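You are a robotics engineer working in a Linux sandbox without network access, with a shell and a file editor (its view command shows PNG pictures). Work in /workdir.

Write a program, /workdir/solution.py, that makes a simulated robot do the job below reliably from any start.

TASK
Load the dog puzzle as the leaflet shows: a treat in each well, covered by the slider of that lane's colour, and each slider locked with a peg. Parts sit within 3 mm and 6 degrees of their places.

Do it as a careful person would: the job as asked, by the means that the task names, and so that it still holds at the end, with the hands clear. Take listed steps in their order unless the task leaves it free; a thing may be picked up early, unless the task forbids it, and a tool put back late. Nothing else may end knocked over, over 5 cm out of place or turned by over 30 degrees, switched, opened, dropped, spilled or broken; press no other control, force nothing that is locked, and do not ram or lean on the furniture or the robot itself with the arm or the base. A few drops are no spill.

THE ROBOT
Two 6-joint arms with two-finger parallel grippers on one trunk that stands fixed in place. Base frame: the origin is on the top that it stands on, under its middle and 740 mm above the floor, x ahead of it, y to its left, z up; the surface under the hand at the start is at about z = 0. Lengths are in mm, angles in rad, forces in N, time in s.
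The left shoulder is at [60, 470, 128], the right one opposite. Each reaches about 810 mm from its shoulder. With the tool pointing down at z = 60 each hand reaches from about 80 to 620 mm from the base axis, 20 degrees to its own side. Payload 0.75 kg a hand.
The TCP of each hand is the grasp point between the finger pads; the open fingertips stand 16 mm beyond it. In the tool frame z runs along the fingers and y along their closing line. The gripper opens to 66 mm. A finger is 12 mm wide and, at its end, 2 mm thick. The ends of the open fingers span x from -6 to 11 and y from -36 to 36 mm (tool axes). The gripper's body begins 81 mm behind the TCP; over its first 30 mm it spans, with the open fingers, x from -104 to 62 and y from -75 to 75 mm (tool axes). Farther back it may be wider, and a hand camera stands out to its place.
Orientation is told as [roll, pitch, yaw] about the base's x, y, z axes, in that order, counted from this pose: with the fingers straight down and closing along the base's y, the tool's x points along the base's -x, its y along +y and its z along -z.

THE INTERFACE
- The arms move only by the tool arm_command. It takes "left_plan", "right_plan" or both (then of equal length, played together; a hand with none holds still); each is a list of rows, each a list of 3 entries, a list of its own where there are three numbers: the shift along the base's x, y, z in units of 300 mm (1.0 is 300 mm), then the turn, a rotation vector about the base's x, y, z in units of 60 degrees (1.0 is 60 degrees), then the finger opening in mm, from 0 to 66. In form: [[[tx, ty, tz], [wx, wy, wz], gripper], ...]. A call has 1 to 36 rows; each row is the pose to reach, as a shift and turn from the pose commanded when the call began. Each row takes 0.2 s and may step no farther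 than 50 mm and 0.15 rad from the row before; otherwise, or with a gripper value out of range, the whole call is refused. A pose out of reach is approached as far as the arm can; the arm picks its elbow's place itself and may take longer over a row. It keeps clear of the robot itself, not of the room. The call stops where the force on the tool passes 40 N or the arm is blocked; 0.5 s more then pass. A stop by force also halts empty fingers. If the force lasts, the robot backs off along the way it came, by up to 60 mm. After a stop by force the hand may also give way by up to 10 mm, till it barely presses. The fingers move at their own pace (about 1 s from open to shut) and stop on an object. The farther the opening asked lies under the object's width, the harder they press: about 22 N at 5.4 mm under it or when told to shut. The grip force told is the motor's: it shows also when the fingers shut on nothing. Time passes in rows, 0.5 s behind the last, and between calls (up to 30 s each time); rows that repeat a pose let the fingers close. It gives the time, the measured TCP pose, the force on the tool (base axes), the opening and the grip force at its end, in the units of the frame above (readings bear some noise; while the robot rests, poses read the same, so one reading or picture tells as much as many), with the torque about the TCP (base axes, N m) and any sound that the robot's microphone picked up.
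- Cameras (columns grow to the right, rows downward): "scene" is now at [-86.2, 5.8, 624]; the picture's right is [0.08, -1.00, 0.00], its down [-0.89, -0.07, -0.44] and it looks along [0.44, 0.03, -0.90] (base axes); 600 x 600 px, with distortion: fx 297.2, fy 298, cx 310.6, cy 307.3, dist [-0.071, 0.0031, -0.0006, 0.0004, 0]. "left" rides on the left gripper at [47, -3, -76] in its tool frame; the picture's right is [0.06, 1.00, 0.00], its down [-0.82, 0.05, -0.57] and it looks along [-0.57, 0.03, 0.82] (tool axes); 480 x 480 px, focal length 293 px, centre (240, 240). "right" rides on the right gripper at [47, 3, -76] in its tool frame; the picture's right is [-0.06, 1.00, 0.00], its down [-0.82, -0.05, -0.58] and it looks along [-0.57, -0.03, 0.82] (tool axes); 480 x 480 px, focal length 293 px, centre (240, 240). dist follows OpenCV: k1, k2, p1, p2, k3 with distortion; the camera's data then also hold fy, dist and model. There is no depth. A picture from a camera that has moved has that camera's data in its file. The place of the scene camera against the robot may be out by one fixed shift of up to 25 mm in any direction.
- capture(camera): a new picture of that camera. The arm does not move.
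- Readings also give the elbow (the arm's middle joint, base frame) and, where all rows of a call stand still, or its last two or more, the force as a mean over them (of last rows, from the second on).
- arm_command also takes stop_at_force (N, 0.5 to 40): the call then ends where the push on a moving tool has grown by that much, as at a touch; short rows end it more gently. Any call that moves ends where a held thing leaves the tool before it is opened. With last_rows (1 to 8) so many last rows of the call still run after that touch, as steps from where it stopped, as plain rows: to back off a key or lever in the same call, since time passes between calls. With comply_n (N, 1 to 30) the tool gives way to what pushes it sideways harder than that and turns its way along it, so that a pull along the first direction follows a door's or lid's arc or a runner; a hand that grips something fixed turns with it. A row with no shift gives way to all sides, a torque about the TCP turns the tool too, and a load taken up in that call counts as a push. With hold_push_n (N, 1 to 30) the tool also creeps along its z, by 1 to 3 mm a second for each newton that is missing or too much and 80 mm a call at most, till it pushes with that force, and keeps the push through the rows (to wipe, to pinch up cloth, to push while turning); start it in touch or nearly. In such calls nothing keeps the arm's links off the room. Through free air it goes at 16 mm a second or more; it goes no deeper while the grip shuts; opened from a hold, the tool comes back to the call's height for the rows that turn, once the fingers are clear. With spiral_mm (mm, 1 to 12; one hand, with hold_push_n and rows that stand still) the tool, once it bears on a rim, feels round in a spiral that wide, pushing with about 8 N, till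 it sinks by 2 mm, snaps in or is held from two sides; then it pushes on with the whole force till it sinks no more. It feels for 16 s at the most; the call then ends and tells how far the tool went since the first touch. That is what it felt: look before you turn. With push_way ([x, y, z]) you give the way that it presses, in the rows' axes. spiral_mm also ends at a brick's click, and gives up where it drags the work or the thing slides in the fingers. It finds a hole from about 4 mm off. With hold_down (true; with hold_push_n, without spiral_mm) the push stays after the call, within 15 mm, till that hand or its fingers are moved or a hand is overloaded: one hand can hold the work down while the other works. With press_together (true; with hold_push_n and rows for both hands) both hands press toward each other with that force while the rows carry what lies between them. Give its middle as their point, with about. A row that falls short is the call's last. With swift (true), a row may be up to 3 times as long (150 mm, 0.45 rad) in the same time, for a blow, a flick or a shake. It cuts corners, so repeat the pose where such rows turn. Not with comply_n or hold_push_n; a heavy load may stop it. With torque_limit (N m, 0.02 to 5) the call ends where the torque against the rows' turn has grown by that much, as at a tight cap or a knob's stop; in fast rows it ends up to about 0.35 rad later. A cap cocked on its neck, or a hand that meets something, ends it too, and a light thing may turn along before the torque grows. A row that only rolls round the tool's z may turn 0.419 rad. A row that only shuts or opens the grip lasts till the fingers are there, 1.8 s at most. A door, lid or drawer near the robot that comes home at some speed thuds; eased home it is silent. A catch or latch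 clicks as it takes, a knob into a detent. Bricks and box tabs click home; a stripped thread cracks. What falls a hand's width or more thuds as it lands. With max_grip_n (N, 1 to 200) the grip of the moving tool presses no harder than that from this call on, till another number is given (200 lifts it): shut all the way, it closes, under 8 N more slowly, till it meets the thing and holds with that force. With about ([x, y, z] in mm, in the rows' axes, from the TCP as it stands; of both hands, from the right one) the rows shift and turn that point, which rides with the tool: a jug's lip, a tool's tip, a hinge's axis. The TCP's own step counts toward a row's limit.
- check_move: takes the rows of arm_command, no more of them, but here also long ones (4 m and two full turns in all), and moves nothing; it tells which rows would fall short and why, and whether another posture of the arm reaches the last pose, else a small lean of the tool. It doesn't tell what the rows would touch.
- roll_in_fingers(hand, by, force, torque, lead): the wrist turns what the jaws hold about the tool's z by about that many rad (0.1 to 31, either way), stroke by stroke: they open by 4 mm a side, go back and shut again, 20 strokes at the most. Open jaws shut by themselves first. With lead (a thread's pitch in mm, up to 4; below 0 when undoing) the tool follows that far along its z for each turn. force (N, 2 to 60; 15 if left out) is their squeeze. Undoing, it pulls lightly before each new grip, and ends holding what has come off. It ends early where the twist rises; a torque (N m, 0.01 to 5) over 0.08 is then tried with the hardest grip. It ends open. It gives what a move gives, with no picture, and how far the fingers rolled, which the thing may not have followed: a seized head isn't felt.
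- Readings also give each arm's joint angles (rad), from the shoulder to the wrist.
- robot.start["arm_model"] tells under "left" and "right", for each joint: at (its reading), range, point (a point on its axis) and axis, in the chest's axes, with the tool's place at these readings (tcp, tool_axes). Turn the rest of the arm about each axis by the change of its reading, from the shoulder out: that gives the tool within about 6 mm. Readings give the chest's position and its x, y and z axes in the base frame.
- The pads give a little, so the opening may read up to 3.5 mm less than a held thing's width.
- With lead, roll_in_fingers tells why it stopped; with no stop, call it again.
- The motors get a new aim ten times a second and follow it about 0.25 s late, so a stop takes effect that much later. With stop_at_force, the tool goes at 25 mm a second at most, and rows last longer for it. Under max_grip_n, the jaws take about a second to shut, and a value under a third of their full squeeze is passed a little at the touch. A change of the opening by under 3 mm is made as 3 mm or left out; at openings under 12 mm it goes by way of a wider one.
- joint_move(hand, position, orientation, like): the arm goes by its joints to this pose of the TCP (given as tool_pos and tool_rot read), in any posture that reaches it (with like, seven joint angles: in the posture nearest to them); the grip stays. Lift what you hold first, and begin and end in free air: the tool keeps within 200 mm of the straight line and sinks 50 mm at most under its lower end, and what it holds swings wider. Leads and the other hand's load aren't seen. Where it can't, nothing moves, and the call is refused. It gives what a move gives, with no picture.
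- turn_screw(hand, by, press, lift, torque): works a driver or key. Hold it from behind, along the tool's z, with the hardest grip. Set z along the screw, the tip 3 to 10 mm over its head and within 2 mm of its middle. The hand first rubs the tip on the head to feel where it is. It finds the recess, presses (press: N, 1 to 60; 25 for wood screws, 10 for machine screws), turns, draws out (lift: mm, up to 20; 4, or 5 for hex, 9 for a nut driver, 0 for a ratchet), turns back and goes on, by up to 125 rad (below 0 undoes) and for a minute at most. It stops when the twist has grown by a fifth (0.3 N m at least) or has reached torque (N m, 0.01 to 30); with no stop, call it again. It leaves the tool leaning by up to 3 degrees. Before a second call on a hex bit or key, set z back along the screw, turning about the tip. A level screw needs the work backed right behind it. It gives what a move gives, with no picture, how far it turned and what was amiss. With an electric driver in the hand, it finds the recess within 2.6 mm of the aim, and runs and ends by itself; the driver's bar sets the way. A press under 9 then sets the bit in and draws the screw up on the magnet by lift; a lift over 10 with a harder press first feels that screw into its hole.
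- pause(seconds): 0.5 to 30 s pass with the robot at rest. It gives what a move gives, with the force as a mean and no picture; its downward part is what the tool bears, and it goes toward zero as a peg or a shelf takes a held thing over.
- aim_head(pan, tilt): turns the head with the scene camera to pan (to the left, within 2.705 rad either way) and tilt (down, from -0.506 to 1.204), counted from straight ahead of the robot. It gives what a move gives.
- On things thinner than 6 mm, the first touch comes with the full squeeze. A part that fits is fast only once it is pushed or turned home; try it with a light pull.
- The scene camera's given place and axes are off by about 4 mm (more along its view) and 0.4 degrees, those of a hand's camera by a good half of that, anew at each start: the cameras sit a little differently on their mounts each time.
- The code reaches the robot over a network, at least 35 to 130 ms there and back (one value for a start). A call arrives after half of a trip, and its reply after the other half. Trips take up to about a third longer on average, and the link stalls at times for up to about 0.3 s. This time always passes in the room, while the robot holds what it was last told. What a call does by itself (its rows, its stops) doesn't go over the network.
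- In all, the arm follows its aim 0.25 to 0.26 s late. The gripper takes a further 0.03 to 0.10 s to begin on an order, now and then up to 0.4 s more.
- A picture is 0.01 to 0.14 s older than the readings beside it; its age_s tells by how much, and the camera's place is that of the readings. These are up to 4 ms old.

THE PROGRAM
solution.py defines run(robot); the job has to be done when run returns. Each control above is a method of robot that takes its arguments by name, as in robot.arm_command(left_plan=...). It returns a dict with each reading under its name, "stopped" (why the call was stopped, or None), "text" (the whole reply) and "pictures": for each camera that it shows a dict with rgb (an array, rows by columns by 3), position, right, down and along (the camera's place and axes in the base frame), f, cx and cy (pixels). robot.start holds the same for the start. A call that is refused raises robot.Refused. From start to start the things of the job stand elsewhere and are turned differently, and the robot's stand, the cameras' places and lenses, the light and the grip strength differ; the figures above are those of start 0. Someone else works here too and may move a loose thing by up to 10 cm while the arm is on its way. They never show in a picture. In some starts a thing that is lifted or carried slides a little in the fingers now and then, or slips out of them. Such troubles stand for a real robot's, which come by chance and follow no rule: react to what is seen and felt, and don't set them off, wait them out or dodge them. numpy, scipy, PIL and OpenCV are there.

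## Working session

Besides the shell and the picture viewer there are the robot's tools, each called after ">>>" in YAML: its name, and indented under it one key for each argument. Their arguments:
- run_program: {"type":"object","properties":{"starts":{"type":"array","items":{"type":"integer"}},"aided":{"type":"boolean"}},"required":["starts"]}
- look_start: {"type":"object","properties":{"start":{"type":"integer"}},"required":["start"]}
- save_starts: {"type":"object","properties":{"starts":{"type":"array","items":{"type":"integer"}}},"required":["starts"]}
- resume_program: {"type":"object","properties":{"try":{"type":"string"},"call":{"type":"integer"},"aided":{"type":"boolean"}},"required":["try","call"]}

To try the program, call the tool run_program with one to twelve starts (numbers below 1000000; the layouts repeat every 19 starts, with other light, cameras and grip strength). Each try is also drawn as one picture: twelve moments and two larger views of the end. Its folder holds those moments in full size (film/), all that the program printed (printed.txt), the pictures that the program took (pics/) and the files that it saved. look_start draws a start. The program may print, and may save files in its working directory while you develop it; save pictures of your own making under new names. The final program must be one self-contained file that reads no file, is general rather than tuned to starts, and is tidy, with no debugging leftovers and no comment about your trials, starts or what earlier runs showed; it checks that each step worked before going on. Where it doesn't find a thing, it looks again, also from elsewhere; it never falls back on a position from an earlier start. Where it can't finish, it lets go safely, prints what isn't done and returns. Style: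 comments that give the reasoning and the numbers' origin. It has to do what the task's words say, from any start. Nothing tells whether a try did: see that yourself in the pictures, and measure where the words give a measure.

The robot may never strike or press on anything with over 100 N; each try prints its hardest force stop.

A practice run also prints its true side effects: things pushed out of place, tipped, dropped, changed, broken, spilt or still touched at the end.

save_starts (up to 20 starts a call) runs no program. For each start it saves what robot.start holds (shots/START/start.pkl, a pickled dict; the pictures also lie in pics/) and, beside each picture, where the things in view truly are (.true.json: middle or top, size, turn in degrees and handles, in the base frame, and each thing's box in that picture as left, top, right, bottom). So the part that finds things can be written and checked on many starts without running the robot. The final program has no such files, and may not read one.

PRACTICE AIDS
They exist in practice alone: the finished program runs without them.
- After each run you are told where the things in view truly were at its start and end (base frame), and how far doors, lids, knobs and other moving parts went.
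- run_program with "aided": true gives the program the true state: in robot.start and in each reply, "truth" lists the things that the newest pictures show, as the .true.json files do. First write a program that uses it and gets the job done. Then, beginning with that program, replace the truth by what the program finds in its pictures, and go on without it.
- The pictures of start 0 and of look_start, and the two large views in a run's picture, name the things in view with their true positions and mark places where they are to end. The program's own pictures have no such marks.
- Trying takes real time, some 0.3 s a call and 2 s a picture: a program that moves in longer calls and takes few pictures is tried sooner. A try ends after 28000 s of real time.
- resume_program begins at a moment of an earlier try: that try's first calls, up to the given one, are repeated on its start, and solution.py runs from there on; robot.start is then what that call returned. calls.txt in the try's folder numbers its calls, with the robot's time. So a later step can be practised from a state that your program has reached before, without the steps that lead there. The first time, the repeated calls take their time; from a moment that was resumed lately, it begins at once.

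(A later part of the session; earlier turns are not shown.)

```bash
cd /workdir; cat src/c_find.py | head -400
```

```text
# --------------------------------------------------------------------------
# Finding things from afar: the picture is laid flat on a level plane, where
# sizes are in mm, and searched with templates of the things' colours.
# --------------------------------------------------------------------------
CELL = 3.0
MAP_X, MAP_Y = np.meshgrid(np.arange(-90, 700, CELL), np.arange(-660, 661, CELL), indexing="ij")


def ramp(values, low, high):
    return np.clip((values - low) / (high - low), 0, 1)


def flat_map(view, z):
    """How much each cell of the plane at height z looks like each material (0 to 1)."""
    pixels = view.project(np.dstack([MAP_X, MAP_Y, np.full_like(MAP_X, z)]))
    red, green, blue = cv2.split(sample(view.log, pixels))
    seen = view.shows(pixels)
    u, v = red - green, blue - green
    table = seen & (u < -0.03) & (v < -0.03) & (green > 3.8)
    level = 4.7
    if table.sum() > 500:                   # the top's known green takes out the camera's colour cast
        u = u - np.median(u[table]) + TABLE_CHROMA[0]
        v = v - np.median(v[table]) + TABLE_CHROMA[1]
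        level = np.median(green[table])
    # Typical (u, v): wood (0.28, -0.4), treat (0.43, -0.4), red (1.2, -0.15),
    # yellow (0.27, -1.4), blue (-0.6, 0.6), white (0.03, -0.1).
    looks = {"red": ramp(u, 0.6, 0.9), "yellow": ramp(-v, 0.7, 1.0) * ramp(u, -0.15, 0) * ramp(-u, -0.7, -0.5),
             "blue": ramp(v - u, 0.35, 0.7), "warm": ramp(u, 0.08, 0.2),
             "white": ramp(red - level, -0.1, 0.2) * ramp(-np.hypot(u - 0.04, v + 0.1), -0.26, -0.16)}
    looks["top"] = ramp(-u, 0.04, 0.09) * ramp(-v, -0.05, 0.02)
    looks["wood"] = looks["warm"] * ramp(-v, 0.18, 0.28) * (1 - looks["red"]) * (1 - looks["yellow"])
    darker = ramp(level - green, -0.1, 0.25)
    looks["liver"] = ramp(u, 0.15, 0.32) * ramp(-u, -0.85, -0.65) * darker * (1 - looks["yellow"])
    return {name: (look * seen).astype(np.float32) for name, look in looks.items()}


def template(size, yaw, region):
    """A filter that averages over region(x, y), for a thing turned by yaw."""
    steps = np.arange(-int(size / CELL), int(size / CELL) + 1) * CELL
    x, y = np.meshgrid(steps, steps, indexing="ij")
    c, s = np.cos(yaw), np.sin(yaw)
    inside = region(c * x + s * y, c * y - s * x).astype(np.float32)
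    return inside / inside.sum()


def oblong(half_x, half_y, rim=12.0):
    """Regions for template(): a rectangle, and a rim round it."""
    def beyond(x, y):
        return np.maximum(np.abs(x) - half_x, np.abs(y) - half_y)
    return (lambda x, y: beyond(x, y) < 0), (lambda x, y: np.abs(beyond(x, y) - 4 - rim / 2) < rim / 2)


def circle(radius, inner, outer):
    return (lambda x, y: np.hypot(x, y) < radius), (lambda x, y: (np.hypot(x, y) > inner) & (np.hypot(x, y) < outer))


def match(look, size, yaw, regions):
    """Mean of a look over the first region less its mean over the second, at every cell."""
    weights = template(size, yaw, regions[0]) - template(size, yaw, regions[1])
    return cv2.filter2D(look, -1, weights, borderType=cv2.BORDER_CONSTANT)


def peaks(scores, yaws, z, least, spacing):
    """Poses at the local maxima of a stack of score maps (one for each yaw), best first."""
    best, found = np.max(scores, axis=0), []
    while best.max() > least and len(found) < 8:
        cell = np.unravel_index(np.argmax(best), best.shape)
        x, y = MAP_X[cell], MAP_Y[cell]
        found.append(upright(x, y, z, yaws[np.argmax([score[cell] for score in scores])]))
        best = np.where(np.hypot(MAP_X - x, MAP_Y - y) < spacing, 0, best)
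    return found


def spot_board(view):
    """The board: a wooden oblong, which way round its outline fits better."""
    looks = flat_map(view, FLOOR_Z)
    body = np.maximum(looks["warm"], looks["blue"])
    yaws = deg(np.arange(0, 180, 4))
    scores = [match(body, 185, yaw, oblong(BOARD_X, BOARD_Y)) for yaw in yaws]
    for guess in peaks(scores, yaws, 0.0, 0.4, 100)[:3]:
        pose, share = max((fit(view, BOARD, guess @ upright(0, 0, 0, half), (10, 10, 15, 0.01, 0.01, 0.06), 8)
                           for half in (0, np.pi)), key=lambda found: found[1])
        if share > 0.5:
            return [pose]
    return []


def spot_sliders(view, colour, z):
    """A disc of that colour that lies at height z; a paw print has under a third of its area."""
    score = match(flat_map(view, z + DISC_H)[colour], 50, 0, circle(DISC_R - 3, DISC_R + 7, DISC_R + 17))
    return peaks([score], [0.0], z, 0.5, 60)


def spot_treats(view):
    """Small brown spots that stand free; those with the white dish round them come first."""
    looks = flat_map(view, DISH_Z + TREAT_SIZE / 2)
    spot, around = (template(30, 0, region) for region in circle(8, 19, 27))
    score = cv2.filter2D(looks["liver"], -1, spot) - 3 * cv2.filter2D(looks["liver"], -1, around)
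    return peaks([score * (1 + cv2.filter2D(looks["white"], -1, around))], [0.0], DISH_Z, 0.5, 25)


def spot_block(view):
    """The pegs' stand: a narrow wooden oblong; the pegs show as white on it."""
    wood = flat_map(view, 0.7 * BLOCK_H)["wood"]
    yaws = deg(np.arange(0, 180, 4))
    scores = [match(wood, 125, yaw, oblong(BLOCK_X, BLOCK_Y + 3)) for yaw in yaws]
    return peaks(scores, yaws, 0.0, 0.45, 80)


def spot_leaflet(view):
    """The leaflet's foot: a white strip with the bare top before it and at its ends."""
    white = flat_map(view, 0.0)["white"] * (MAP_X > 150)    # nearer, the pale floor shows past the top's edge
    yaws = deg(np.arange(-30, 31, 3))

    def strip(x, y):
        return (np.abs(x - 12) < 12) & (np.abs(y) < LEAFLET_Y)

    def around(x, y):
        return (np.abs(x + 3) < 27) & (np.abs(y) < LEAFLET_Y + 40) & ((x < -4) | (np.abs(y) > LEAFLET_Y + 10))

    return peaks([match(white, 260, yaw, (strip, around)) for yaw in yaws], yaws, 0.0, 0.35, 400)[:1]


def spot_pegs(view, holes):
    """The poses that a peg would have in these holes, the whitest first."""
    def whiteness(hole):
        white = flat_map(view, hole[2, 3] + BALL_Z)["white"]
        white = cv2.filter2D(white, -1, template(12, 0, lambda x, y: np.hypot(x, y) < 10))
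        return white[np.hypot(MAP_X - hole[0, 3], MAP_Y - hole[1, 3]) < 12].max(initial=0)
    return sorted(holes, key=whiteness, reverse=True)


def spot_on_board(view, board, empty_view, empty_board):
    """Where the board looks otherwise than it did when empty; both views are from the head."""
    places = np.dstack([MAP_X, MAP_Y, np.full_like(MAP_X, RAIL_Z)])
    local = at(inverse(board), places)
    change = sample(view.log, view.project(places)) - sample(empty_view.log, empty_view.project(at(empty_board, local)))
    on_board = BOARD.height(local) > WELL_Z
    change = np.abs(change - np.median(change[on_board], axis=0)).max(axis=2) * on_board
    score = cv2.filter2D(change.astype(np.float32), -1, template(12, 0, lambda x, y: np.hypot(x, y) < 9))
    return peaks([score], [0.0], FLOOR_Z, 0.12, 25)


def bare_places(view, radius):
    """Places (x, y) round which the picture shows nothing but the green top."""
    disc = template(radius, 0, lambda x, y: np.hypot(x, y) < radius)
    bare = cv2.filter2D(flat_map(view, 0.0)["top"], -1, disc, borderType=cv2.BORDER_CONSTANT) > 0.96
    return np.column_stack([MAP_X[bare], MAP_Y[bare]])
```

```bash
cd /workdir; cat src/a_geometry.py src/b_vision.py
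```

```text
"""Load the dog puzzle as its leaflet shows: treats, then sliders, then pegs.

The parts fit with about 1 mm of play, while the arms' readings are off by
millimetres and degrees.  So everything is measured with the hand cameras, by
fitting the outline of a known shape to the picture.  The board doubles as the
calibration target for the joints' zero errors.

Lengths are in mm, angles in rad.  A pose is a 4 x 4 matrix, in the base frame
unless its name or comment says otherwise.
"""
import collections
import contextlib
import copy
import itertools

import cv2
import numpy as np
from scipy.optimize import least_squares
from scipy.spatial.transform import Rotation

# --------------------------------------------------------------------------
# The things, as measured in close pictures
# --------------------------------------------------------------------------
# Board frame: origin under its middle, x across the lanes from red to blue,
# y along the lanes from the paw prints to the wells.
BOARD_X, BOARD_Y = 125.0, 80.0              # half sizes
LANES = {"red": -78.0, "yellow": 0.0, "blue": 78.0}
FLOOR_Z, RAIL_Z, LIP_Z = 34.3, 41.5, 48.0   # lane floor, rails between lanes, lips
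LANE_HALF, LIP_GAP = 29.1, 20.9             # half widths of a lane and between its lips
FRONT_Y, LIP_Y, BACK_Y = -72.0, 10.1, 66.1  # lane's near end, start of the lips, far end
WELL_Y, WELL_R, WELL_Z = 37.1, 16.8, 12.0   # WELL_Z is its bottom
HOLE_Y, HOLE_R, HOLE_Z = 0.1, 7.3, 12.0
# A paw print is five ellipses: x, y, half axes.
PAW = [(0, -52.2, 11.0, 9.0), (6.26, -31.2, 4.8, 6.5), (-6.26, -31.2, 4.8, 6.5),
       (16.37, -40.4, 4.4, 5.6), (-16.37, -40.4, 4.4, 5.6)]

# Each part's frame has its origin in the middle of its underside.
TREAT_SIZE, DISH_Z = 17.0, 4.0              # a cube; it rests this high in the dish
DISC_R, DISC_H, KNOB_R, SLIDER_H = 27.9, 6.0, 9.0, 33.0
SHAFT_R, BALL_R, BALL_X, BALL_Z = 6.95, 7.95, 6.0, 64.0    # the peg: a shaft under two balls
BLOCK_X, BLOCK_Y, BLOCK_H = 95.0, 25.0, 22.0             # the pegs' stand: half sizes, height
BLOCK_SLOTS, BLOCK_PEG_Z = (-65.0, 0.0, 65.0), 5.0
# The leaflet leans back from its foot, where its origin is: depth, half width, height.
LEAFLET_X, LEAFLET_Y, LEAFLET_H = 135.0, 210.0, 265.0

FINGERTIP = 16.0                            # beyond the TCP
TOOL_DOWN = np.diag([-1.0, 1.0, -1.0])      # the tool's axes at zero roll, pitch and yaw
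UP = np.array([0.0, 0.0, 1.0])
deg = np.radians


# --------------------------------------------------------------------------
# Poses
# --------------------------------------------------------------------------
def rot_y(a):
    c, s = np.cos(a), np.sin(a)
    return np.array([[c, 0, s], [0, 1, 0], [-s, 0, c]])


def rot_z(a):
    c, s = np.cos(a), np.sin(a)
    return np.array([[c, -s, 0], [s, c, 0], [0, 0, 1]])


def rot(vector):
    return Rotation.from_rotvec(vector).as_matrix()


def rot_vector(matrix):
    return Rotation.from_matrix(matrix).as_rotvec()


def frame(place=(0, 0, 0), axes=np.eye(3)):
    pose = np.eye(4)
    pose[:3, :3], pose[:3, 3] = axes, place
    return pose


def upright(x, y, z, yaw=0.0):
    return frame((x, y, z), rot_z(yaw))


def inverse(pose):
    return frame(-pose[:3, :3].T @ pose[:3, 3], pose[:3, :3].T)


def at(pose, points):
    """Points given in the pose's frame, in the frame that the pose is given in."""
    return np.asarray(points, float) @ pose[:3, :3].T + pose[:3, 3]


def raised(pose, height):
    return frame((0, 0, height)) @ pose


def yaw_of(pose):
    return np.arctan2(pose[1, 0], pose[0, 0])


def tilt_of(pose):
    return np.arccos(np.clip(pose[2, 2], -1, 1))


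def gap(pose, other):
    """Level distance between the origins of two poses."""
    return np.linalg.norm((pose - other)[:2, 3])


def unit(vectors):
    return vectors / np.maximum(np.linalg.norm(vectors, axis=-1, keepdims=True), 1e-12)


def between(first, second, share):
    turn = rot_vector(second[:3, :3] @ first[:3, :3].T)
    return frame(first[:3, 3] + share * (second - first)[:3, 3], rot(share * turn) @ first[:3, :3])


def steps_between(first, second, length, angle):
    """How many steps of at most this length and angle lead from one pose to the other."""
    turn = np.linalg.norm(rot_vector(second[:3, :3] @ first[:3, :3].T))
    shift = np.linalg.norm((second - first)[:3, 3])
    return max(1, int(np.ceil(max(shift / length, turn / angle))))


# --------------------------------------------------------------------------
# Pictures
# --------------------------------------------------------------------------
# Colours are compared as logarithms, so that shadows and exposure drop out.
# These weights on log (R, G, B) fall when a line leaves the named surface;
# of two sets, either may, as the ground behind can be lighter or darker.
CONTRAST = {name: np.resize(weights, (2, 3)) for name, weights in {
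    "red": (0.8, -0.5, -0.3), "yellow": (0.4, 0.4, -0.8), "blue": (-0.6, -0.1, 0.7),
    "wood": (1.6, -1.2, -0.4), "dark": (-0.33, -0.33, -0.33), "light": (0.4, 0.4, 0.4),
    "finger": (-0.1, -0.8, -0.1), "liver": (0.7, -1.0, -0.15), "bone": ((-0.3, 0, 1.1), (1.5, -1.2, 0)),
    "any": ((0.4, 0.4, 0.4), (-0.33, -0.33, -0.33)), "stark": (0.1, 0.1, 0.1)}.items()}
TABLE_CHROMA = np.array([-0.17, -0.22])     # log R/G and log B/G of the green top


def sample(image, pixels):
    """Bilinear values of an image at an (n, m, 2) array of pixels."""
    pixels = pixels.astype(np.float32)
    return cv2.remap(image, pixels[..., 0], pixels[..., 1], cv2.INTER_LINEAR,
                     borderMode=cv2.BORDER_REPLICATE)


def hull_of(pixels):
    return cv2.convexHull(np.clip(pixels, -5000, 5000).astype(np.float32), returnPoints=False)[:, 0]


def camera_pose(picture):
    axes = np.column_stack([picture["right"], picture["down"], picture["along"]])
    return frame(picture["position"], Rotation.from_matrix(axes).as_matrix())


class View:
    """A picture with the pose of its camera and a mask of what blocks the sight."""

    def __init__(self, picture, pose):
        self.rgb = cv2.GaussianBlur(np.asarray(picture["rgb"], np.float32), (0, 0), 0.7)
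        self.log = np.log(self.rgb + 10)    # the 10 keeps the grain of black pixels small
        self.pose = pose
        self.focal = np.array([picture["f"], picture.get("fy", picture["f"])])
        self.centre = np.array([picture["cx"], picture["cy"]]) - 0.5
        self.dist = np.asarray(picture.get("dist", np.zeros(5)), float)
        self.blocked = np.zeros(self.rgb.shape[:2], np.uint8)

    def unblocked(self):
        view = copy.copy(self)
        view.blocked = np.zeros_like(self.blocked)
        return view

    def project(self, points):
        local = (np.asarray(points, float) - self.pose[:3, 3]) @ self.pose[:3, :3]
        xy = np.clip(local[..., :2] / np.maximum(local[..., 2:], 1.0), -2, 2)
        x, y = xy[..., 0], xy[..., 1]
        k1, k2, p1, p2, k3 = self.dist
        rr = x * x + y * y
        radial = 1 + rr * (k1 + rr * (k2 + rr * k3))
        bent = np.stack([x * radial + 2 * p1 * x * y + p2 * (rr + 2 * x * x),
                         y * radial + p1 * (rr + 2 * y * y) + 2 * p2 * x * y], -1)
        return bent * self.focal + self.centre

    def covered(self, bodies, pose, margin):
        """Mask of the pixels that these convex bodies cover, and a margin round them."""
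        mask = np.zeros_like(self.blocked)
        for body in bodies:
            pixels = self.project(at(pose, body))
            cv2.fillConvexPoly(mask, np.rint(pixels[hull_of(pixels)]).astype(np.int32), 1)
        return cv2.dilate(mask, np.ones((2 * margin + 1,) * 2, np.uint8))

    def shows(self, pixels, mask=None):
        mask = self.blocked if mask is None else mask | self.blocked
        size = np.array(mask.shape[::-1])
        index = np.clip(np.rint(pixels).astype(int), 0, size - 1)
        inside = np.all((pixels > 3) & (pixels < size - 4), axis=-1)
        return inside & (mask[index[..., 1], index[..., 0]] == 0)


# --------------------------------------------------------------------------
# Shapes.  outline(view, pose) gives points on the visible edges (base frame),
# the edges' outward normals in the picture and the contrast to be expected.
# --------------------------------------------------------------------------
def ring(radius, z):
    angles = np.arange(48) * 2 * np.pi / 48
    return np.column_stack([radius * np.cos(angles), radius * np.sin(angles), np.full(48, z)])


def ball(middle, radius):
    return np.vstack([ring(radius * np.cos(a), radius * np.sin(a))
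                      for a in np.linspace(-1.5, 1.5, 17)]) + middle


def rod(radius, low, high, bevel):
    return np.vstack([ring(radius - bevel, low), ring(radius, low + bevel),
                      ring(radius, high - bevel), ring(radius - bevel, high)])


class Solid:
    """A part of one colour, made of convex bodies (clouds of surface points)."""

    def __init__(self, colour, bodies, lit_below=np.inf):
        self.colour, self.bodies, self.lit_below = colour, bodies, lit_below

    def outline(self, view, pose):
        clouds = [at(pose, body) for body in self.bodies]
        images = [view.project(cloud) for cloud in clouds]
        hulls = [hull_of(image) for image in images]
        points, normals = [], []
        for k, (cloud, image, hull) in enumerate(zip(clouds, images, hulls)):
            loop = np.r_[hull, hull[0]]
            sides = np.diff(image[loop], axis=0)
            way = np.r_[0, np.cumsum(np.linalg.norm(sides, axis=1))]
            marks = np.linspace(0, way[-1], int(np.clip(way[-1] / 3, 16, 140)), endpoint=False)
            side = np.searchsorted(way, marks, side="right") - 1
            here = np.column_stack([np.interp(marks, way, cloud[loop, i]) for i in range(3)])
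            pixels = view.project(here)
            normal = unit(sides[side][:, ::-1] * [1, -1])
            normal *= np.sign(np.sum(normal * (pixels - image.mean(0)), axis=1))[:, None]
            free = at(inverse(pose), here)[:, 2] < self.lit_below
            for j in set(range(len(hulls))) - {k}:
                polygon = images[j][hulls[j]].astype(np.float32)
                free &= [cv2.pointPolygonTest(polygon, tuple(p), True) < -1.5 for p in pixels]
            points.append(here[free])
            normals.append(normal[free])
        points = np.vstack(points)
        return points, np.vstack(normals), np.tile(CONTRAST[self.colour], (len(points), 1, 1))


class Edges:
    """A shape given by sample points on its sharp edges."""

    def __init__(self):
        self.rows = []

    def line(self, start, end, outward, contrast, count, drop=0.0):
        """Where the face under the edge is in sight, its foot, `drop` lower, is the edge seen."""
        start, end = np.array(start, float), np.array(end, float)
        for share in np.linspace(0.12, 0.88, count):
            self.rows.append(np.r_[start + share * (end - start), unit(end - start), outward,
                                   drop, CONTRAST[contrast].flat])

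    def ellipse(self, x, y, z, a, b, contrast, count):
        for angle in np.arange(count) * 2 * np.pi / count:
            c, s = np.cos(angle), np.sin(angle)
            self.rows.append(np.r_[x + a * c, y + b * s, z, unit(np.array([-a * s, b * c, 0])),
                                   c, s, 0, 0, CONTRAST[contrast].flat])

    def in_sight(self, points, eye):
        return np.ones(len(points), bool)

    def outline(self, view, pose):
        points, tangents, outward, drop, contrast = np.split(np.array(self.rows), [3, 6, 9, 10], axis=1)
        eye = at(inverse(pose), view.pose[:3, 3])
        facing = np.sum((eye - points) * outward, axis=1, keepdims=True) > 0
        points = points - facing * drop * UP
        pixels = view.project(at(pose, points))
        along = view.project(at(pose, points + 0.1 * tangents)) - pixels
        away = view.project(at(pose, points + 0.1 * outward)) - pixels
        normals = unit(along[:, ::-1] * [1, -1])
        normals *= np.sign(np.sum(normals * away, axis=1))[:, None]
        seen = self.in_sight(points, eye)
        return at(pose, points[seen]), normals[seen], contrast[seen].reshape(-1, 2, 3)


class Board(Edges):
    def __init__(self):
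        super().__init__()
        for colour, x in LANES.items():
            for dx, y, a, b in PAW:
                self.ellipse(x + dx, y, FLOOR_Z, a, b, colour, 8 if dx else 14)
            self.ellipse(x, HOLE_Y, FLOOR_Z, HOLE_R, HOLE_R, "dark", 16)
            self.ellipse(x, WELL_Y, FLOOR_Z, WELL_R, WELL_R, "dark", 20)
            self.line((x - LANE_HALF, FRONT_Y, RAIL_Z), (x + LANE_HALF, FRONT_Y, RAIL_Z), (0, 1, 0), "light", 7)
            for s in (-1, 1):
                rail, edge = x + s * LANE_HALF, x + s * LIP_GAP
                end = x + s * 39 if s * x <= 0 else s * BOARD_X     # to the lip's middle or the board's end
                self.line((rail, FRONT_Y, RAIL_Z), (rail, LIP_Y - 6, RAIL_Z), (-s, 0, 0), "light", 9)
                # The gap under a lip is a blur of shadow; a foot inside the board leaves that side out.
                self.line((edge, LIP_Y, LIP_Z), (edge, BACK_Y, LIP_Z), (-s, 0, 0), "dark", 7, LIP_Z)
                self.line((edge, LIP_Y, LIP_Z), (end, LIP_Y, LIP_Z), (0, -1, 0), "dark", 5, 5.5)
                self.line((edge, BACK_Y, LIP_Z), (end, BACK_Y, LIP_Z), (0, 1, 0), "dark", 5)
        for y, z in ((BOARD_Y, LIP_Z), (-BOARD_Y, RAIL_Z)):
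            self.line((-BOARD_X - 30, y, z), (BOARD_X + 30, y, z), (0, np.sign(y), 0), "wood", 26, z)
        for s in (-1, 1):
            x = s * BOARD_X
            self.line((x, -BOARD_Y, RAIL_Z), (x, LIP_Y, RAIL_Z), (s, 0, 0), "wood", 10, RAIL_Z)
            self.line((x, LIP_Y, LIP_Z), (x, BOARD_Y, LIP_Z), (s, 0, 0), "wood", 8, LIP_Z)

    @staticmethod
    def height(points):
        """Height of the board's top over these places (board frame); 0 beside it."""
        x, y = points[..., 0], points[..., 1]
        across = np.min([np.abs(x - lane) for lane in LANES.values()], axis=0)
        top = np.where((across > LANE_HALF) | (y < FRONT_Y), RAIL_Z, FLOOR_Z)
        top = np.where(np.hypot(across, y - WELL_Y) < WELL_R, WELL_Z, top)
        top = np.where((y > BACK_Y) | ((y > LIP_Y) & (across > LIP_GAP)), LIP_Z, top)
        return np.where((np.abs(x) < BOARD_X) & (np.abs(y) < BOARD_Y), top, 0.0)

    def in_sight(self, points, eye):
        rays = (eye - points) / np.maximum(eye[2] - points[:, 2:], 1.0)
        on_the_way = points + np.arange(2.0, LIP_Z - WELL_Z, 2.0)[:, None, None] * rays
        return np.all(on_the_way[..., 2] > self.height(on_the_way) - 0.5, axis=0)


def finger_corners(side, opening):
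    """Corners of one finger's outline as its camera sees it, in the tool frame:
    the tip's far and near corner, and points up the far and the near edge."""
    y = opening / 2
    return np.array([(-1.3, y, FINGERTIP), (9.0, y, FINGERTIP),
                     (-18.1, y + 4.6, -30.0), (14.2, y + 11.5, -10.0)]) * [1, side, 1]


class Fingers(Edges):
    def __init__(self, opening):
        super().__init__()
        self.bodies = []
        for side in (-1, 1):
            far, near, up_far, up_near = finger_corners(side, opening)
            self.line(far, up_far, (0, -side, 0), "finger", 20)
            self.line(far, near, (0, -side, 0), "finger", 20)
            self.line(near, up_near, (0.3, 0, 1), "finger", 20)
            # Above its pointed end the finger widens into a carriage that fills that side.
            top, elbow = far + 1.7 * (up_far - far), near + 1.9 * (up_near - near)
            wide = [0, side * 80.0, 0]
            self.bodies += [np.array([far, near, elbow, top]), np.array([elbow, top, top + wide, elbow + wide])]


class TreatTop(Edges):
    """In a well only a treat's top face shows, far lighter than the black all round it."""

    def __init__(self):
        super().__init__()
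        half, z = TREAT_SIZE / 2 - 0.5, TREAT_SIZE - 1.2   # about halfway round its rounded edges
        for turn in map(rot_z, np.arange(4) * np.pi / 2):
            self.line(turn @ (half, -half, z), turn @ (half, half, z), turn[:, 0], "stark", 9)


def box(half_x, half_y, low, high):
    return np.array(list(itertools.product((-half_x, half_x), (-half_y, half_y), (low, high))))


BOARD = Board()
BOARD_BODY, BLOCK_BODY = box(BOARD_X, BOARD_Y, 0, LIP_Z), box(BLOCK_X, BLOCK_Y, 0, BLOCK_H)
LEAFLET_BODY = np.array([(x, y, z) for x, z in ((0, 0), (LEAFLET_X, 0), (LEAFLET_X, LEAFLET_H))
                         for y in (-LEAFLET_Y, LEAFLET_Y)])
CORNER = 3.3                                # rounding of the treat's edges
TREAT = Solid("liver", [np.vstack([
    ball(np.array(signs) * (TREAT_SIZE / 2 - CORNER) + UP * TREAT_SIZE / 2, CORNER)[::3]
    for signs in itertools.product((-1, 1), repeat=3)])])
TREAT_ON_WOOD = Solid("any", TREAT.bodies)  # brown on brown, it differs only in brightness
SLIDERS = {colour: Solid(colour, [rod(DISC_R, 0, DISC_H, 1.0), rod(KNOB_R - 1, DISC_H, SLIDER_H - 3, 0),
                                  rod(KNOB_R, SLIDER_H - 6, SLIDER_H, 1.0)]) for colour in LANES}
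PEG = Solid("bone", [ball((-BALL_X, 0, BALL_Z), BALL_R), ball((BALL_X, 0, BALL_Z), BALL_R),
                     rod(SHAFT_R, 0, BALL_Z, 2.2)])
HELD_PEG = Solid("bone", PEG.bodies, lit_below=BALL_Z - 4)     # its head is in the fingers' shadow


class Seated:
    """A part of which only so much shows as the board, or the pegs' stand, leaves in sight."""

    def __init__(self, shape, board, sunk_to=0.0):
        self.shape, self.to_board, self.sunk_to = shape, inverse(board), sunk_to

    def outline(self, view, pose):
        points, normals, contrast = self.shape.outline(view, pose)
        seen = BOARD.in_sight(at(self.to_board, points), at(self.to_board, view.pose[:3, 3]))
        seen &= points[:, 2] > self.sunk_to - 2
        return points[seen], normals[seen], contrast[seen]


# --------------------------------------------------------------------------
# Fitting a shape to a picture
# --------------------------------------------------------------------------
EDGE_STEP, EDGE_FULL = 0.1, 0.35            # falls of log colour: the least that counts, and a clear one
EDGE_SIGMA = 0.8                            # px; wider than the scatter, as neighbours err alike
SHAPE_ERROR = 0.5                           # mm that a shape may be off; from afar, one px


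def best_shift(view, pixels, normals, contrast, reach):
    """The shift in the picture, up to `reach` px, that lays the outline on most edges."""
    pick = np.unique(np.linspace(0, len(pixels) - 1, 240).astype(int))
    pixels, normals, contrast = pixels[pick], normals[pick], contrast[pick]
    steps = np.arange(-(reach // 2), reach // 2 + 1) * 2.0
    shifts = np.array(list(itertools.product(steps, steps)))
    moved = pixels + shifts[:, None]
    fall = sample(view.log, moved - 2.5 * normals) - sample(view.log, moved + 2.5 * normals)
    score = np.clip(np.einsum("snc,nkc->ksn", fall, contrast).max(axis=0), -EDGE_FULL / 2, EDGE_FULL).sum(axis=1)
    return shifts[np.argmax(score)]


def find_edges(view, pixels, normals, contrast, reach):
    """For each outline point: how far along its normal the edge lies, and whether there is one."""
    offsets = np.arange(-reach - 3, reach + 3.1, 0.5)
    line = pixels[:, None] + normals[:, None] * offsets[:, None]
    level = np.einsum("nsc,nkc->kns", sample(view.log, line), contrast)
    fall = (level[..., :-6] - level[..., 6:]).max(axis=0)[:, 3:-3]
    nearness = np.exp(-0.5 * (offsets[6:-6] / reach) ** 2)
    index = np.argmax(fall * nearness, axis=1)
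    rows = np.arange(len(pixels))
    found = fall[rows, index] > EDGE_STEP
    # The logarithm draws an edge toward its darker side, so its exact place is
    # taken from the plain colours: the middle of their change across it.
    colours = sample(view.rgb, line)[rows[:, None], index[:, None] + np.arange(13)]
    change = np.diff(colours, axis=1)
    slope = np.maximum(np.sum(change * (colours[:, -2] - colours[:, 1])[:, None], axis=2), 0)
    weight = np.maximum(slope - 0.4 * slope.max(axis=1, keepdims=True), 0) + 1e-9
    fine = weight @ (np.arange(12) * 0.5 - 2.75) / weight.sum(axis=1)
    return offsets[index + 6] + fine, found


def fit(view, shape, guess, sigma, search=0, axes=np.eye(3), mask=None, pivot=(0, 0, 0)):
    """The pose near `guess` at which the shape's outline lies on the picture's edges.

    sigma tells how far the guess may be off: three shifts along and three turns
    about `axes`, the turns about `pivot` (shape's frame).  search is how many px
    the outline may be off.  Gives the pose and the share of the visible outline
    that found its edge, which is 0 where too little is in sight.
    """
    middle, sigma = at(guess, pivot), np.array(sigma, float)

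    def moved(twist):
        turn = rot(axes @ twist[3:])
        return frame(middle + axes @ twist[:3] - turn @ middle, turn) @ guess

    twist, share = np.zeros(6), 0.0
    for reach in (6, 5, 4, 3, 2, 2):
        pose = moved(twist)
        points, normals, contrast = shape.outline(view, pose)
        pixels = view.project(points)
        seen = view.shows(pixels, mask)
        if seen.sum() < 12:
            return guess, 0.0
        points, normals, contrast, pixels = points[seen], normals[seen], contrast[seen], pixels[seen]
        shift = best_shift(view, pixels, normals, contrast, search) if search else np.zeros(2)
        search = 0
        offsets, found = find_edges(view, pixels + shift, normals, contrast, reach)
        offsets += normals @ shift
        local = at(inverse(pose), points)
        slopes = np.column_stack([
            np.sum((view.project(at(moved(twist + step), local)) - pixels) * normals, axis=1) / 1e-3
            for step in np.diag(sigma) * 1e-3])
        step, left = np.zeros(6), offsets - normals @ shift
        for _ in range(5):                  # least squares that lets outliers go (Cauchy weights)
            weight = found / (1 + (left / (reach / 3)) ** 2) / EDGE_SIGMA ** 2
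            step = np.linalg.solve((slopes.T * weight) @ slopes + np.eye(6),
                                   (slopes.T * weight) @ offsets - twist / sigma)
            left = offsets - slopes @ step
        twist = twist + step * sigma
        allowed = np.maximum(SHAPE_ERROR * view.focal[0] / np.linalg.norm(points - view.pose[:3, 3], axis=1), 1.0)
        share = np.mean(found & (np.abs(left) < allowed))
    return moved(twist), share
```

```bash
cd /workdir; cat src/f_plan.py; cat src/d_arm.py
```

```text
# --------------------------------------------------------------------------
# The parts, and how to hold them
# --------------------------------------------------------------------------
def turns(angles):
    return [upright(0, 0, 0, deg(angle)) for angle in angles]


class Part:
    """What there is to know about the part that goes into a lane.

    grip_point (its own frame) is held at pad (tool frame), with this force, by fingers that
    come `gape` apart and stand `width` apart on it.  pick_turns and put_turns are the ways
    in which it may be taken and be brought to its stations (board frame), the last of which
    is its place.  `clear` is the height of its underside while it is aimed at the first.
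    Sigmas for fit(): slack for a standing part, slip for a held one, and play for one in
    its place.  It is looked for there at each offset in `strays`, which comes with the least
    share of the outline that counts: a little more than the bare board can fake.
    """

    def __init__(self, lane):
        self.lane, self.x = lane, LANES[lane]
        self.name = f"{self.kind} for the {lane} lane"

    def fills(self, opening):
        """Whether fingers that stand this far apart have it between them; the pads give by up to 3.5 mm."""
        return self.width - 4.5 < opening < self.width + 3

    def holds(self):
        """Poses of the tool in the part's frame, each with its cost: a lean gains reach but spoils the view."""
        for sideways, ahead in self.leans:
            yield (frame(self.grip_point, rot(deg([sideways, ahead, 0])) @ TOOL_DOWN) @ frame(-np.array(self.pad)),
                   (np.hypot(1.5 * sideways, ahead) / 8) ** 2)

    def error(self, pose):
        """Distance and angle between a pose (board frame) and the part's place."""
        error = inverse(self.stations[-1]) @ pose
        return np.linalg.norm(error[:3, 3]), np.linalg.norm(rot_vector(error[:3, :3]))


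class Treat(Part):
    """Held by the very fingertips, as the fingers grow too thick for the well farther up."""
    kind, shape, held_shape, seated_shape = "treat", TREAT, TREAT_ON_WOOD, TreatTop()
    grip_point, pad, width, gape = (0, 0, 13.0), (3.0, 0, 11.0), TREAT_SIZE, 36.0
    force, clear = 4.5, FLOOR_Z + 5         # soft food dents from 7 N on
    leans = [(0, ahead) for ahead in (0, -5, 5, -10, 10)]
    pick_turns = put_turns = turns((0, 90, 180, 270))
    slack = play = (4, 4, 0.5, 0.003, 0.003, 0.2)
    slip = (2, 0.3, 1, 1e-4, 0.05, 1e-4)
    strays = list(zip(turns((0, 30, -30)), (0.38, 0.6, 0.6)))

    def __init__(self, lane):
        super().__init__(lane)
        # It is let go 8 mm over the bottom: much deeper, the opening fingers would wedge in the rim.
        self.stations = [upright(self.x, WELL_Y, z) for z in (WELL_Z + 8, WELL_Z)]


class Slider(Part):
    """Held by its knob with the fingers before and behind it, so that one can push it along the lane.

    The lane leaves 1.2 mm a side, about what the arm can hit.  So the disc goes in tipped and
    ASIDE toward its high edge, which passes over the rail; that triples the room for error.
    """
    kind, TIP, ASIDE = "slider", deg(12), 2.5
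    grip_point, pad, width, gape = (0, 0, 27.0), (1.5, 0, 0.0), 2 * KNOB_R, 40.0
    force, clear = FULL_GRIP, RAIL_Z + 11
    leans = [(0, ahead) for ahead in (0, -6, 6, -12, 12, -18, 18)]
    pick_turns = turns(range(0, 360, 15))
    push_turns = turns(half + skew for half in (0, 180) for skew in (0, -15, 15, -30, 30))
    put_turns = [tipped @ turn for tipped, turn in itertools.product(
        (frame((-ASIDE, 0, 0), rot_y(TIP)), frame((ASIDE, 0, 0), rot_y(-TIP))), push_turns)]
    slack, play = (4, 4, 0.5, 0.003, 0.003, 1e-4), (1.5, 4, 0.5, 0.003, 0.003, 1e-4)
    slip = (2, 2, 2, 0.03, 0.03, 1e-4)
    # Near its place, shadow hides much of it; farther back, the paw print looks a little like it.
    strays = [(upright(0, -back, 0), 0.38 if back < 25 else 0.5) for back in range(0, 85, 6)]

    def __init__(self, lane):
        super().__init__(lane)
        self.shape = self.held_shape = self.seated_shape = SLIDERS[lane]
        # It goes in midway between the lane's near end and the lips, so low that its low edge
        # just meets the floor, and is home at the far end.
        self.stations = [upright(self.x, (FRONT_Y + LIP_Y) / 2 + 3, FLOOR_Z + DISC_R * np.sin(self.TIP)),
                         upright(self.x, BACK_Y - DISC_R, FLOOR_Z)]


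class Peg(Part):
    """Held across both balls of its head, which fixes its turn."""
    kind, shape, held_shape, seated_shape = "peg", PEG, HELD_PEG, PEG
    grip_point, pad, width, gape = (0, 0, BALL_Z), (1.5, 0, 4.0), 2 * BALL_R, 34.0
    force, clear = FULL_GRIP, FLOOR_Z + 4
    leans = list(itertools.product((0, -4, 4, -8, 8), (0, -5, 5, -10, 10, -15, 15)))
    pick_turns = put_turns = turns((0, 180))
    slack, play = (4, 4, 0.5, 0.02, 0.02, 0.1), (0.7, 0.7, 3, 0.01, 0.01, 0.15)
    slip = (1, 0.3, 1, 0.01, 0.03, 1e-4)
    strays = [(stray, 0.58) for stray in turns((0, 30, -30, 60, -60, 90)) + [frame(8 * UP), frame(16 * UP)]]

    def __init__(self, lane):
        super().__init__(lane)
        self.stations = [upright(self.x, HOLE_Y, HOLE_Z)]


HOVER = 36.0            # over a grip: the fingertips are then clear of the part, and a peg is out of its hole
POLE_R = 45.0           # the head's pole stands at the base frame's origin
GRIPPER_BODY = box(83, 75, -111, -81) - (21, 0, 0)


def pose_cost(arm, pose, leaflet):
    """How awkward it is to work at this pose of the tool; inf where the arm cannot."""
    if not (arm.reaches(pose) and arm.reaches(raised(pose, HOVER))):
        return np.inf
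    corners = at(pose, GRIPPER_BODY)
    room = np.hypot(*corners[:, :2].T).min() - POLE_R
    if leaflet is not None:
        x, y, z = at(inverse(leaflet), corners).T
        room = min(room, np.maximum(z * LEAFLET_X / LEAFLET_H - x, np.abs(y) - LEAFLET_Y).min())
    lean = np.pi - tilt_of(pose)
    return (arm.backward(pose)[5] / 2) ** 2 + (max(35 - room, 0) / 10) ** 2 + (lean / deg(40)) ** 2


def best_turn(arm, hold, poses, options, leaflet):
    """The cost and the best of the part's turns, for bringing it to all of these poses."""
    costs = [max(pose_cost(arm, pose @ turn @ hold, leaflet) for pose in poses) for turn in options]
    return min(costs), options[int(np.argmin(costs))]


Plan = collections.namedtuple("Plan", "cost arm hold pick_turn put_turn")


def plan_carry(arms, part, source, pick_turns, targets, put_turns, leaflet):
    """The cheapest way to take the part from the source to the targets without a new grip."""
    best = Plan(np.inf, None, None, None, None)
    for arm, (hold, cost) in itertools.product(arms, part.holds()):
        if cost < best.cost:
            pick_cost, pick_turn = best_turn(arm, hold, [source], pick_turns, leaflet)
            put_cost, put_turn = best_turn(arm, hold, targets, put_turns, leaflet)
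            if cost + pick_cost + put_cost < best.cost:
                best = Plan(cost + pick_cost + put_cost, arm, hold, pick_turn, put_turn)
    return best


# --------------------------------------------------------------------------
# The arms.  Joints: waist, shoulder, elbow, forearm roll, wrist pitch, tool roll.
# --------------------------------------------------------------------------
UPPER_ARM, FOREARM, HAND = np.array([59.55, 0.0, 300.0]), 300.0, 199.7     # links, from arm_model
REACH = 595.0           # shoulder to wrist; the arm is stretched at 606
FOLDED = 150.0          # waist's axis to wrist; nearer, the elbow is at its stop and the waist has to spin
ROLL_LIMIT = 2.85       # the tool roll's range is 3.05; its zero may be off by 0.15
# A joint comes to rest short of its command: by its friction against the way it
# came, and by its sag under the arm's weight.  Both were measured by small moves
# to and fro.  The sag is in rad for each mm of level lever to the TCP.
FRICTION = np.array([2.0, 12.5, 7.0, 2.5, 4.0, 2.5]) / 1000
SAG = np.array([0.0, 21.0, 13.0, 6.0, 6.0, 0.0]) / 1000 / 500
BEYOND_LAG = 9.0                            # with both made up for, a free arm stops nearer to its goal
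OPEN, FULL_GRIP = 66.0, 200.0
PARK_X, PARK_Z = 280.0, 240.0               # before its shoulder an arm hides nothing on the top


class Setback(Exception):
    """A step did not work out; the hands are to withdraw before it is tried afresh."""


class Missing(Setback):
    """A search from all sides has not found a part."""


class Arm:
    """One arm with its camera.  Its methods take and give true poses of the tool."""

    def __init__(self, robot, side):
        self.robot, self.side = robot, side
        start = robot.start
        self.shoulder = np.add(start["chest position"], start["arm_model"][side]["point"][1])
        self.zero_errors = np.zeros(6)      # true joint angles less the read ones
        self.extra_lag = np.zeros(6)        # what FRICTION and SAG leave unexplained; learnt on the way
        self.order = OPEN                   # the opening last asked for
        self.read(start)
        self.mount = inverse(self.pose) @ camera_pose(start["pictures"][side])     # the camera in the tool frame
        # Rows count from the last command, which the robot never tells: it has to be tracked.
        self.command = self.joints + 0.6 * self.sag(self.joints)

    def forward(self, joints):
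        upper = rot_z(joints[0]) @ rot_y(joints[1])
        fore = upper @ rot_y(joints[2])
        tool = fore @ rot_z(joints[3]) @ rot_y(joints[4]) @ rot_z(joints[5])
        return frame(self.shoulder + upper @ UPPER_ARM + FOREARM * fore[:, 2] + HAND * tool[:, 2], tool)

    def wrist(self, pose):
        return pose[:3, 3] - HAND * pose[:3, 2] - self.shoulder

    def backward(self, pose):
        """Joint angles for a pose, with the elbow up."""
        wrist = self.wrist(pose)
        span, upper, knee = np.linalg.norm(wrist), np.linalg.norm(UPPER_ARM), np.arctan2(*UPPER_ARM[::2])
        bend = np.arccos(np.clip((span ** 2 - upper ** 2 - FOREARM ** 2) / (2 * upper * FOREARM), -1, 1))
        waist = np.arctan2(wrist[1], wrist[0])
        slope = np.arccos(wrist[2] / span) - np.arctan2(FOREARM * np.sin(bend), upper + FOREARM * np.cos(bend))
        rest = (rot_z(waist) @ rot_y(slope + bend)).T @ pose[:3, :3]
        return np.array([waist, slope - knee, bend + knee, np.arctan2(rest[1, 2], rest[0, 2]),
                         np.arccos(rest[2, 2]), np.arctan2(rest[2, 1], -rest[2, 0])])

    def sag(self, joints):
        heights = np.array([self.forward(joints + step)[2, 3] for step in np.eye(6) * 1e-4])
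        return SAG * (heights - self.forward(joints)[2, 3]) / 1e-4

    def reaches(self, pose):
        wrist = self.wrist(pose)
        return (np.hypot(*wrist[:2]) > FOLDED and np.linalg.norm(wrist) <= REACH
                and abs(self.backward(pose)[5]) < ROLL_LIMIT)

    def leant_into_reach(self, pose, pivot=None):
        """The pose, tipped about the TCP or the pivot just so far that the arm is long enough."""
        pivot = pose[:3, 3] if pivot is None else pivot
        tip = rot(deg(1) * unit(np.cross(self.wrist(pose), UP)))
        for _ in range(50):
            if np.linalg.norm(self.wrist(pose)) <= REACH:
                break
            pose = frame(pivot - tip @ pivot, tip) @ pose
        return pose

    def hanging(self, place, roll=0.0):
        """Fingers down at this place; at no roll the camera is on the shoulder's side."""
        x, y, _ = np.subtract(place, self.shoulder)
        return frame(place, rot_z(np.arctan2(y, x) + roll) @ TOOL_DOWN)

    @property
    def pose(self):
        return self.forward(self.joints + self.zero_errors)

    def read(self, reply):
        axes = Rotation.from_euler("xyz", reply[self.side + "_tool_rot"]).as_matrix() @ TOOL_DOWN
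        self.joints = self.backward(frame(reply[self.side + "_tool_pos"], axes))
        self.opening = reply[self.side + "_grip_width"]

    def look(self):
        """A picture from the hand, taken at rest: it is a little older than any reading beside it."""
        self.read(self.robot.pause(seconds=0.5))
        view = View(self.robot.capture(camera=self.side)["pictures"][self.side], self.pose @ self.mount)
        view.blocked = view.covered(Fingers(self.opening).bodies, self.pose, 3)
        return view

    def send(self, commands, **limits):
        """Play commands (joint angles), one row each."""
        origin = self.forward(self.command)
        rows = [[((pose - origin)[:3, 3] / 300).tolist(),
                 (rot_vector(pose[:3, :3] @ origin[:3, :3].T) / deg(60)).tolist(), float(self.order)]
                for pose in map(self.forward, commands)]
        try:
            reply = self.robot.arm_command(**{self.side + "_plan": rows}, **limits)
        except self.robot.Refused as refusal:
            raise Setback(f"a move of the {self.side} arm was refused: {refusal}") from refusal
        self.read(reply)
        self.command = commands[-1]
        astray = np.linalg.norm((self.forward(self.command) - self.forward(self.joints))[:3, 3]) > 45
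        if reply["stopped"] or astray:      # the robot has then set its command to where the tool is
            self.command = self.joints
            raise Setback(f"the {self.side} arm was stopped: {reply['stopped'] or 'it fell short'}")

    def follow(self, path):
        """Go through these poses, commanding each joint ahead by the lag that it will have."""
        last, commands = self.joints, []
        lag = self.command - self.joints - self.sag(self.joints) - self.extra_lag
        drag = np.clip(lag / FRICTION, -1, 1)
        for pose in path:
            wanted = self.backward(pose) - self.zero_errors
            drag = np.clip(drag + (wanted - last) / 0.0005, -1, 1)
            command = wanted + self.sag(wanted) + self.extra_lag + FRICTION * drag
            before = commands[-1] if commands else self.command
            count = steps_between(self.forward(before), self.forward(command), 46.0, 0.135)   # a row's limits
            commands += list(np.linspace(before, command, count + 1)[1:])
            last = wanted
        # A call of 14 rows turns by under 2 rad, where rotation vectors still differ about as turns do.
        for first in range(0, len(commands), 14):
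            self.send(commands[first:first + 14])
        return last - self.joints

    def move(self, goal, step=35.0):
        """Go straight to the goal.  The turn follows the joints, so it never winds past their ends."""
        start = self.pose
        first, last = self.backward(start), self.backward(goal)
        count = max(steps_between(start, goal, step, 0.1), int(np.ceil(np.abs(last - first).max() / 0.1)))
        path = [frame(start[:3, 3] + share * (goal - start)[:3, 3],
                      self.forward(first + share * (last - first))[:3, :3])
                for share in np.arange(1, count) / count]
        return self.follow([self.leant_into_reach(pose) for pose in path] + [goal])

    def settle(self, goal, tolerance, point=(0, 0, 0), step=35.0):
        """Go to the goal and correct until the point (tool frame) is within tolerance.

        Every stop scatters by about 0.8 mm, so a tighter tolerance takes a few tries; it
        widens with each, lest the last one be a bad one.  Height counts a third, as it never
        has to be as exact.  A joint that sticks and slips can miss by 10 mm, but not twice running.
        """
        learnt, was_high = self.extra_lag, False
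        for attempt in range(10):
            missing = self.move(goal, step)
            error = at(self.pose, point) - at(goal, point)
            if np.linalg.norm(error * (1, 1, 1 / 3)) < tolerance * (1 + 0.15 * attempt):
                return
            if was_high and error[2] > BEYOND_LAG:
                self.extra_lag = learnt
                raise Setback(f"something is in the {self.side} hand's way")
            was_high = error[2] > BEYOND_LAG
            self.extra_lag = np.clip(self.extra_lag + 0.4 * missing, learnt - 0.012, learnt + 0.012)
        self.extra_lag = learnt             # what did not help is not kept

    def travel(self, goal, height):
        """Go to the goal by way of this height of the TCP, over all that stands on the top."""
        start, over = self.pose, self.leant_into_reach(raised(goal, max(height - goal[2, 3], 0)))
        if start[2, 3] < height - 8:
            self.move(self.leant_into_reach(raised(start, height - start[2, 3])))
        for _ in range(3):
            missing = self.move(over)
            if np.linalg.norm((self.pose - over)[:3, 3]) < BEYOND_LAG:
                break
            # Up here nothing blocks the arm, so it is the tracked command that is wrong, as after a stop.
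            self.command = self.command - missing
        if np.linalg.norm((self.pose - goal)[:3, 3]) > 3:
            self.settle(self.leant_into_reach(goal), 3.0)

    def rise(self, height):
        self.move(self.leant_into_reach(raised(self.pose, height)), step=10)

    def grip(self, opening, force=FULL_GRIP):
        self.order = opening
        self.send([self.command] * 3, max_grip_n=force)

    def park(self):
        goal = self.hanging((PARK_X, self.shoulder[1], PARK_Z))
        if gap(self.pose, goal) > 30:
            self.move(self.leant_into_reach(raised(self.pose, max(170 - self.pose[2, 3], 0))))
            self.move(goal)
```

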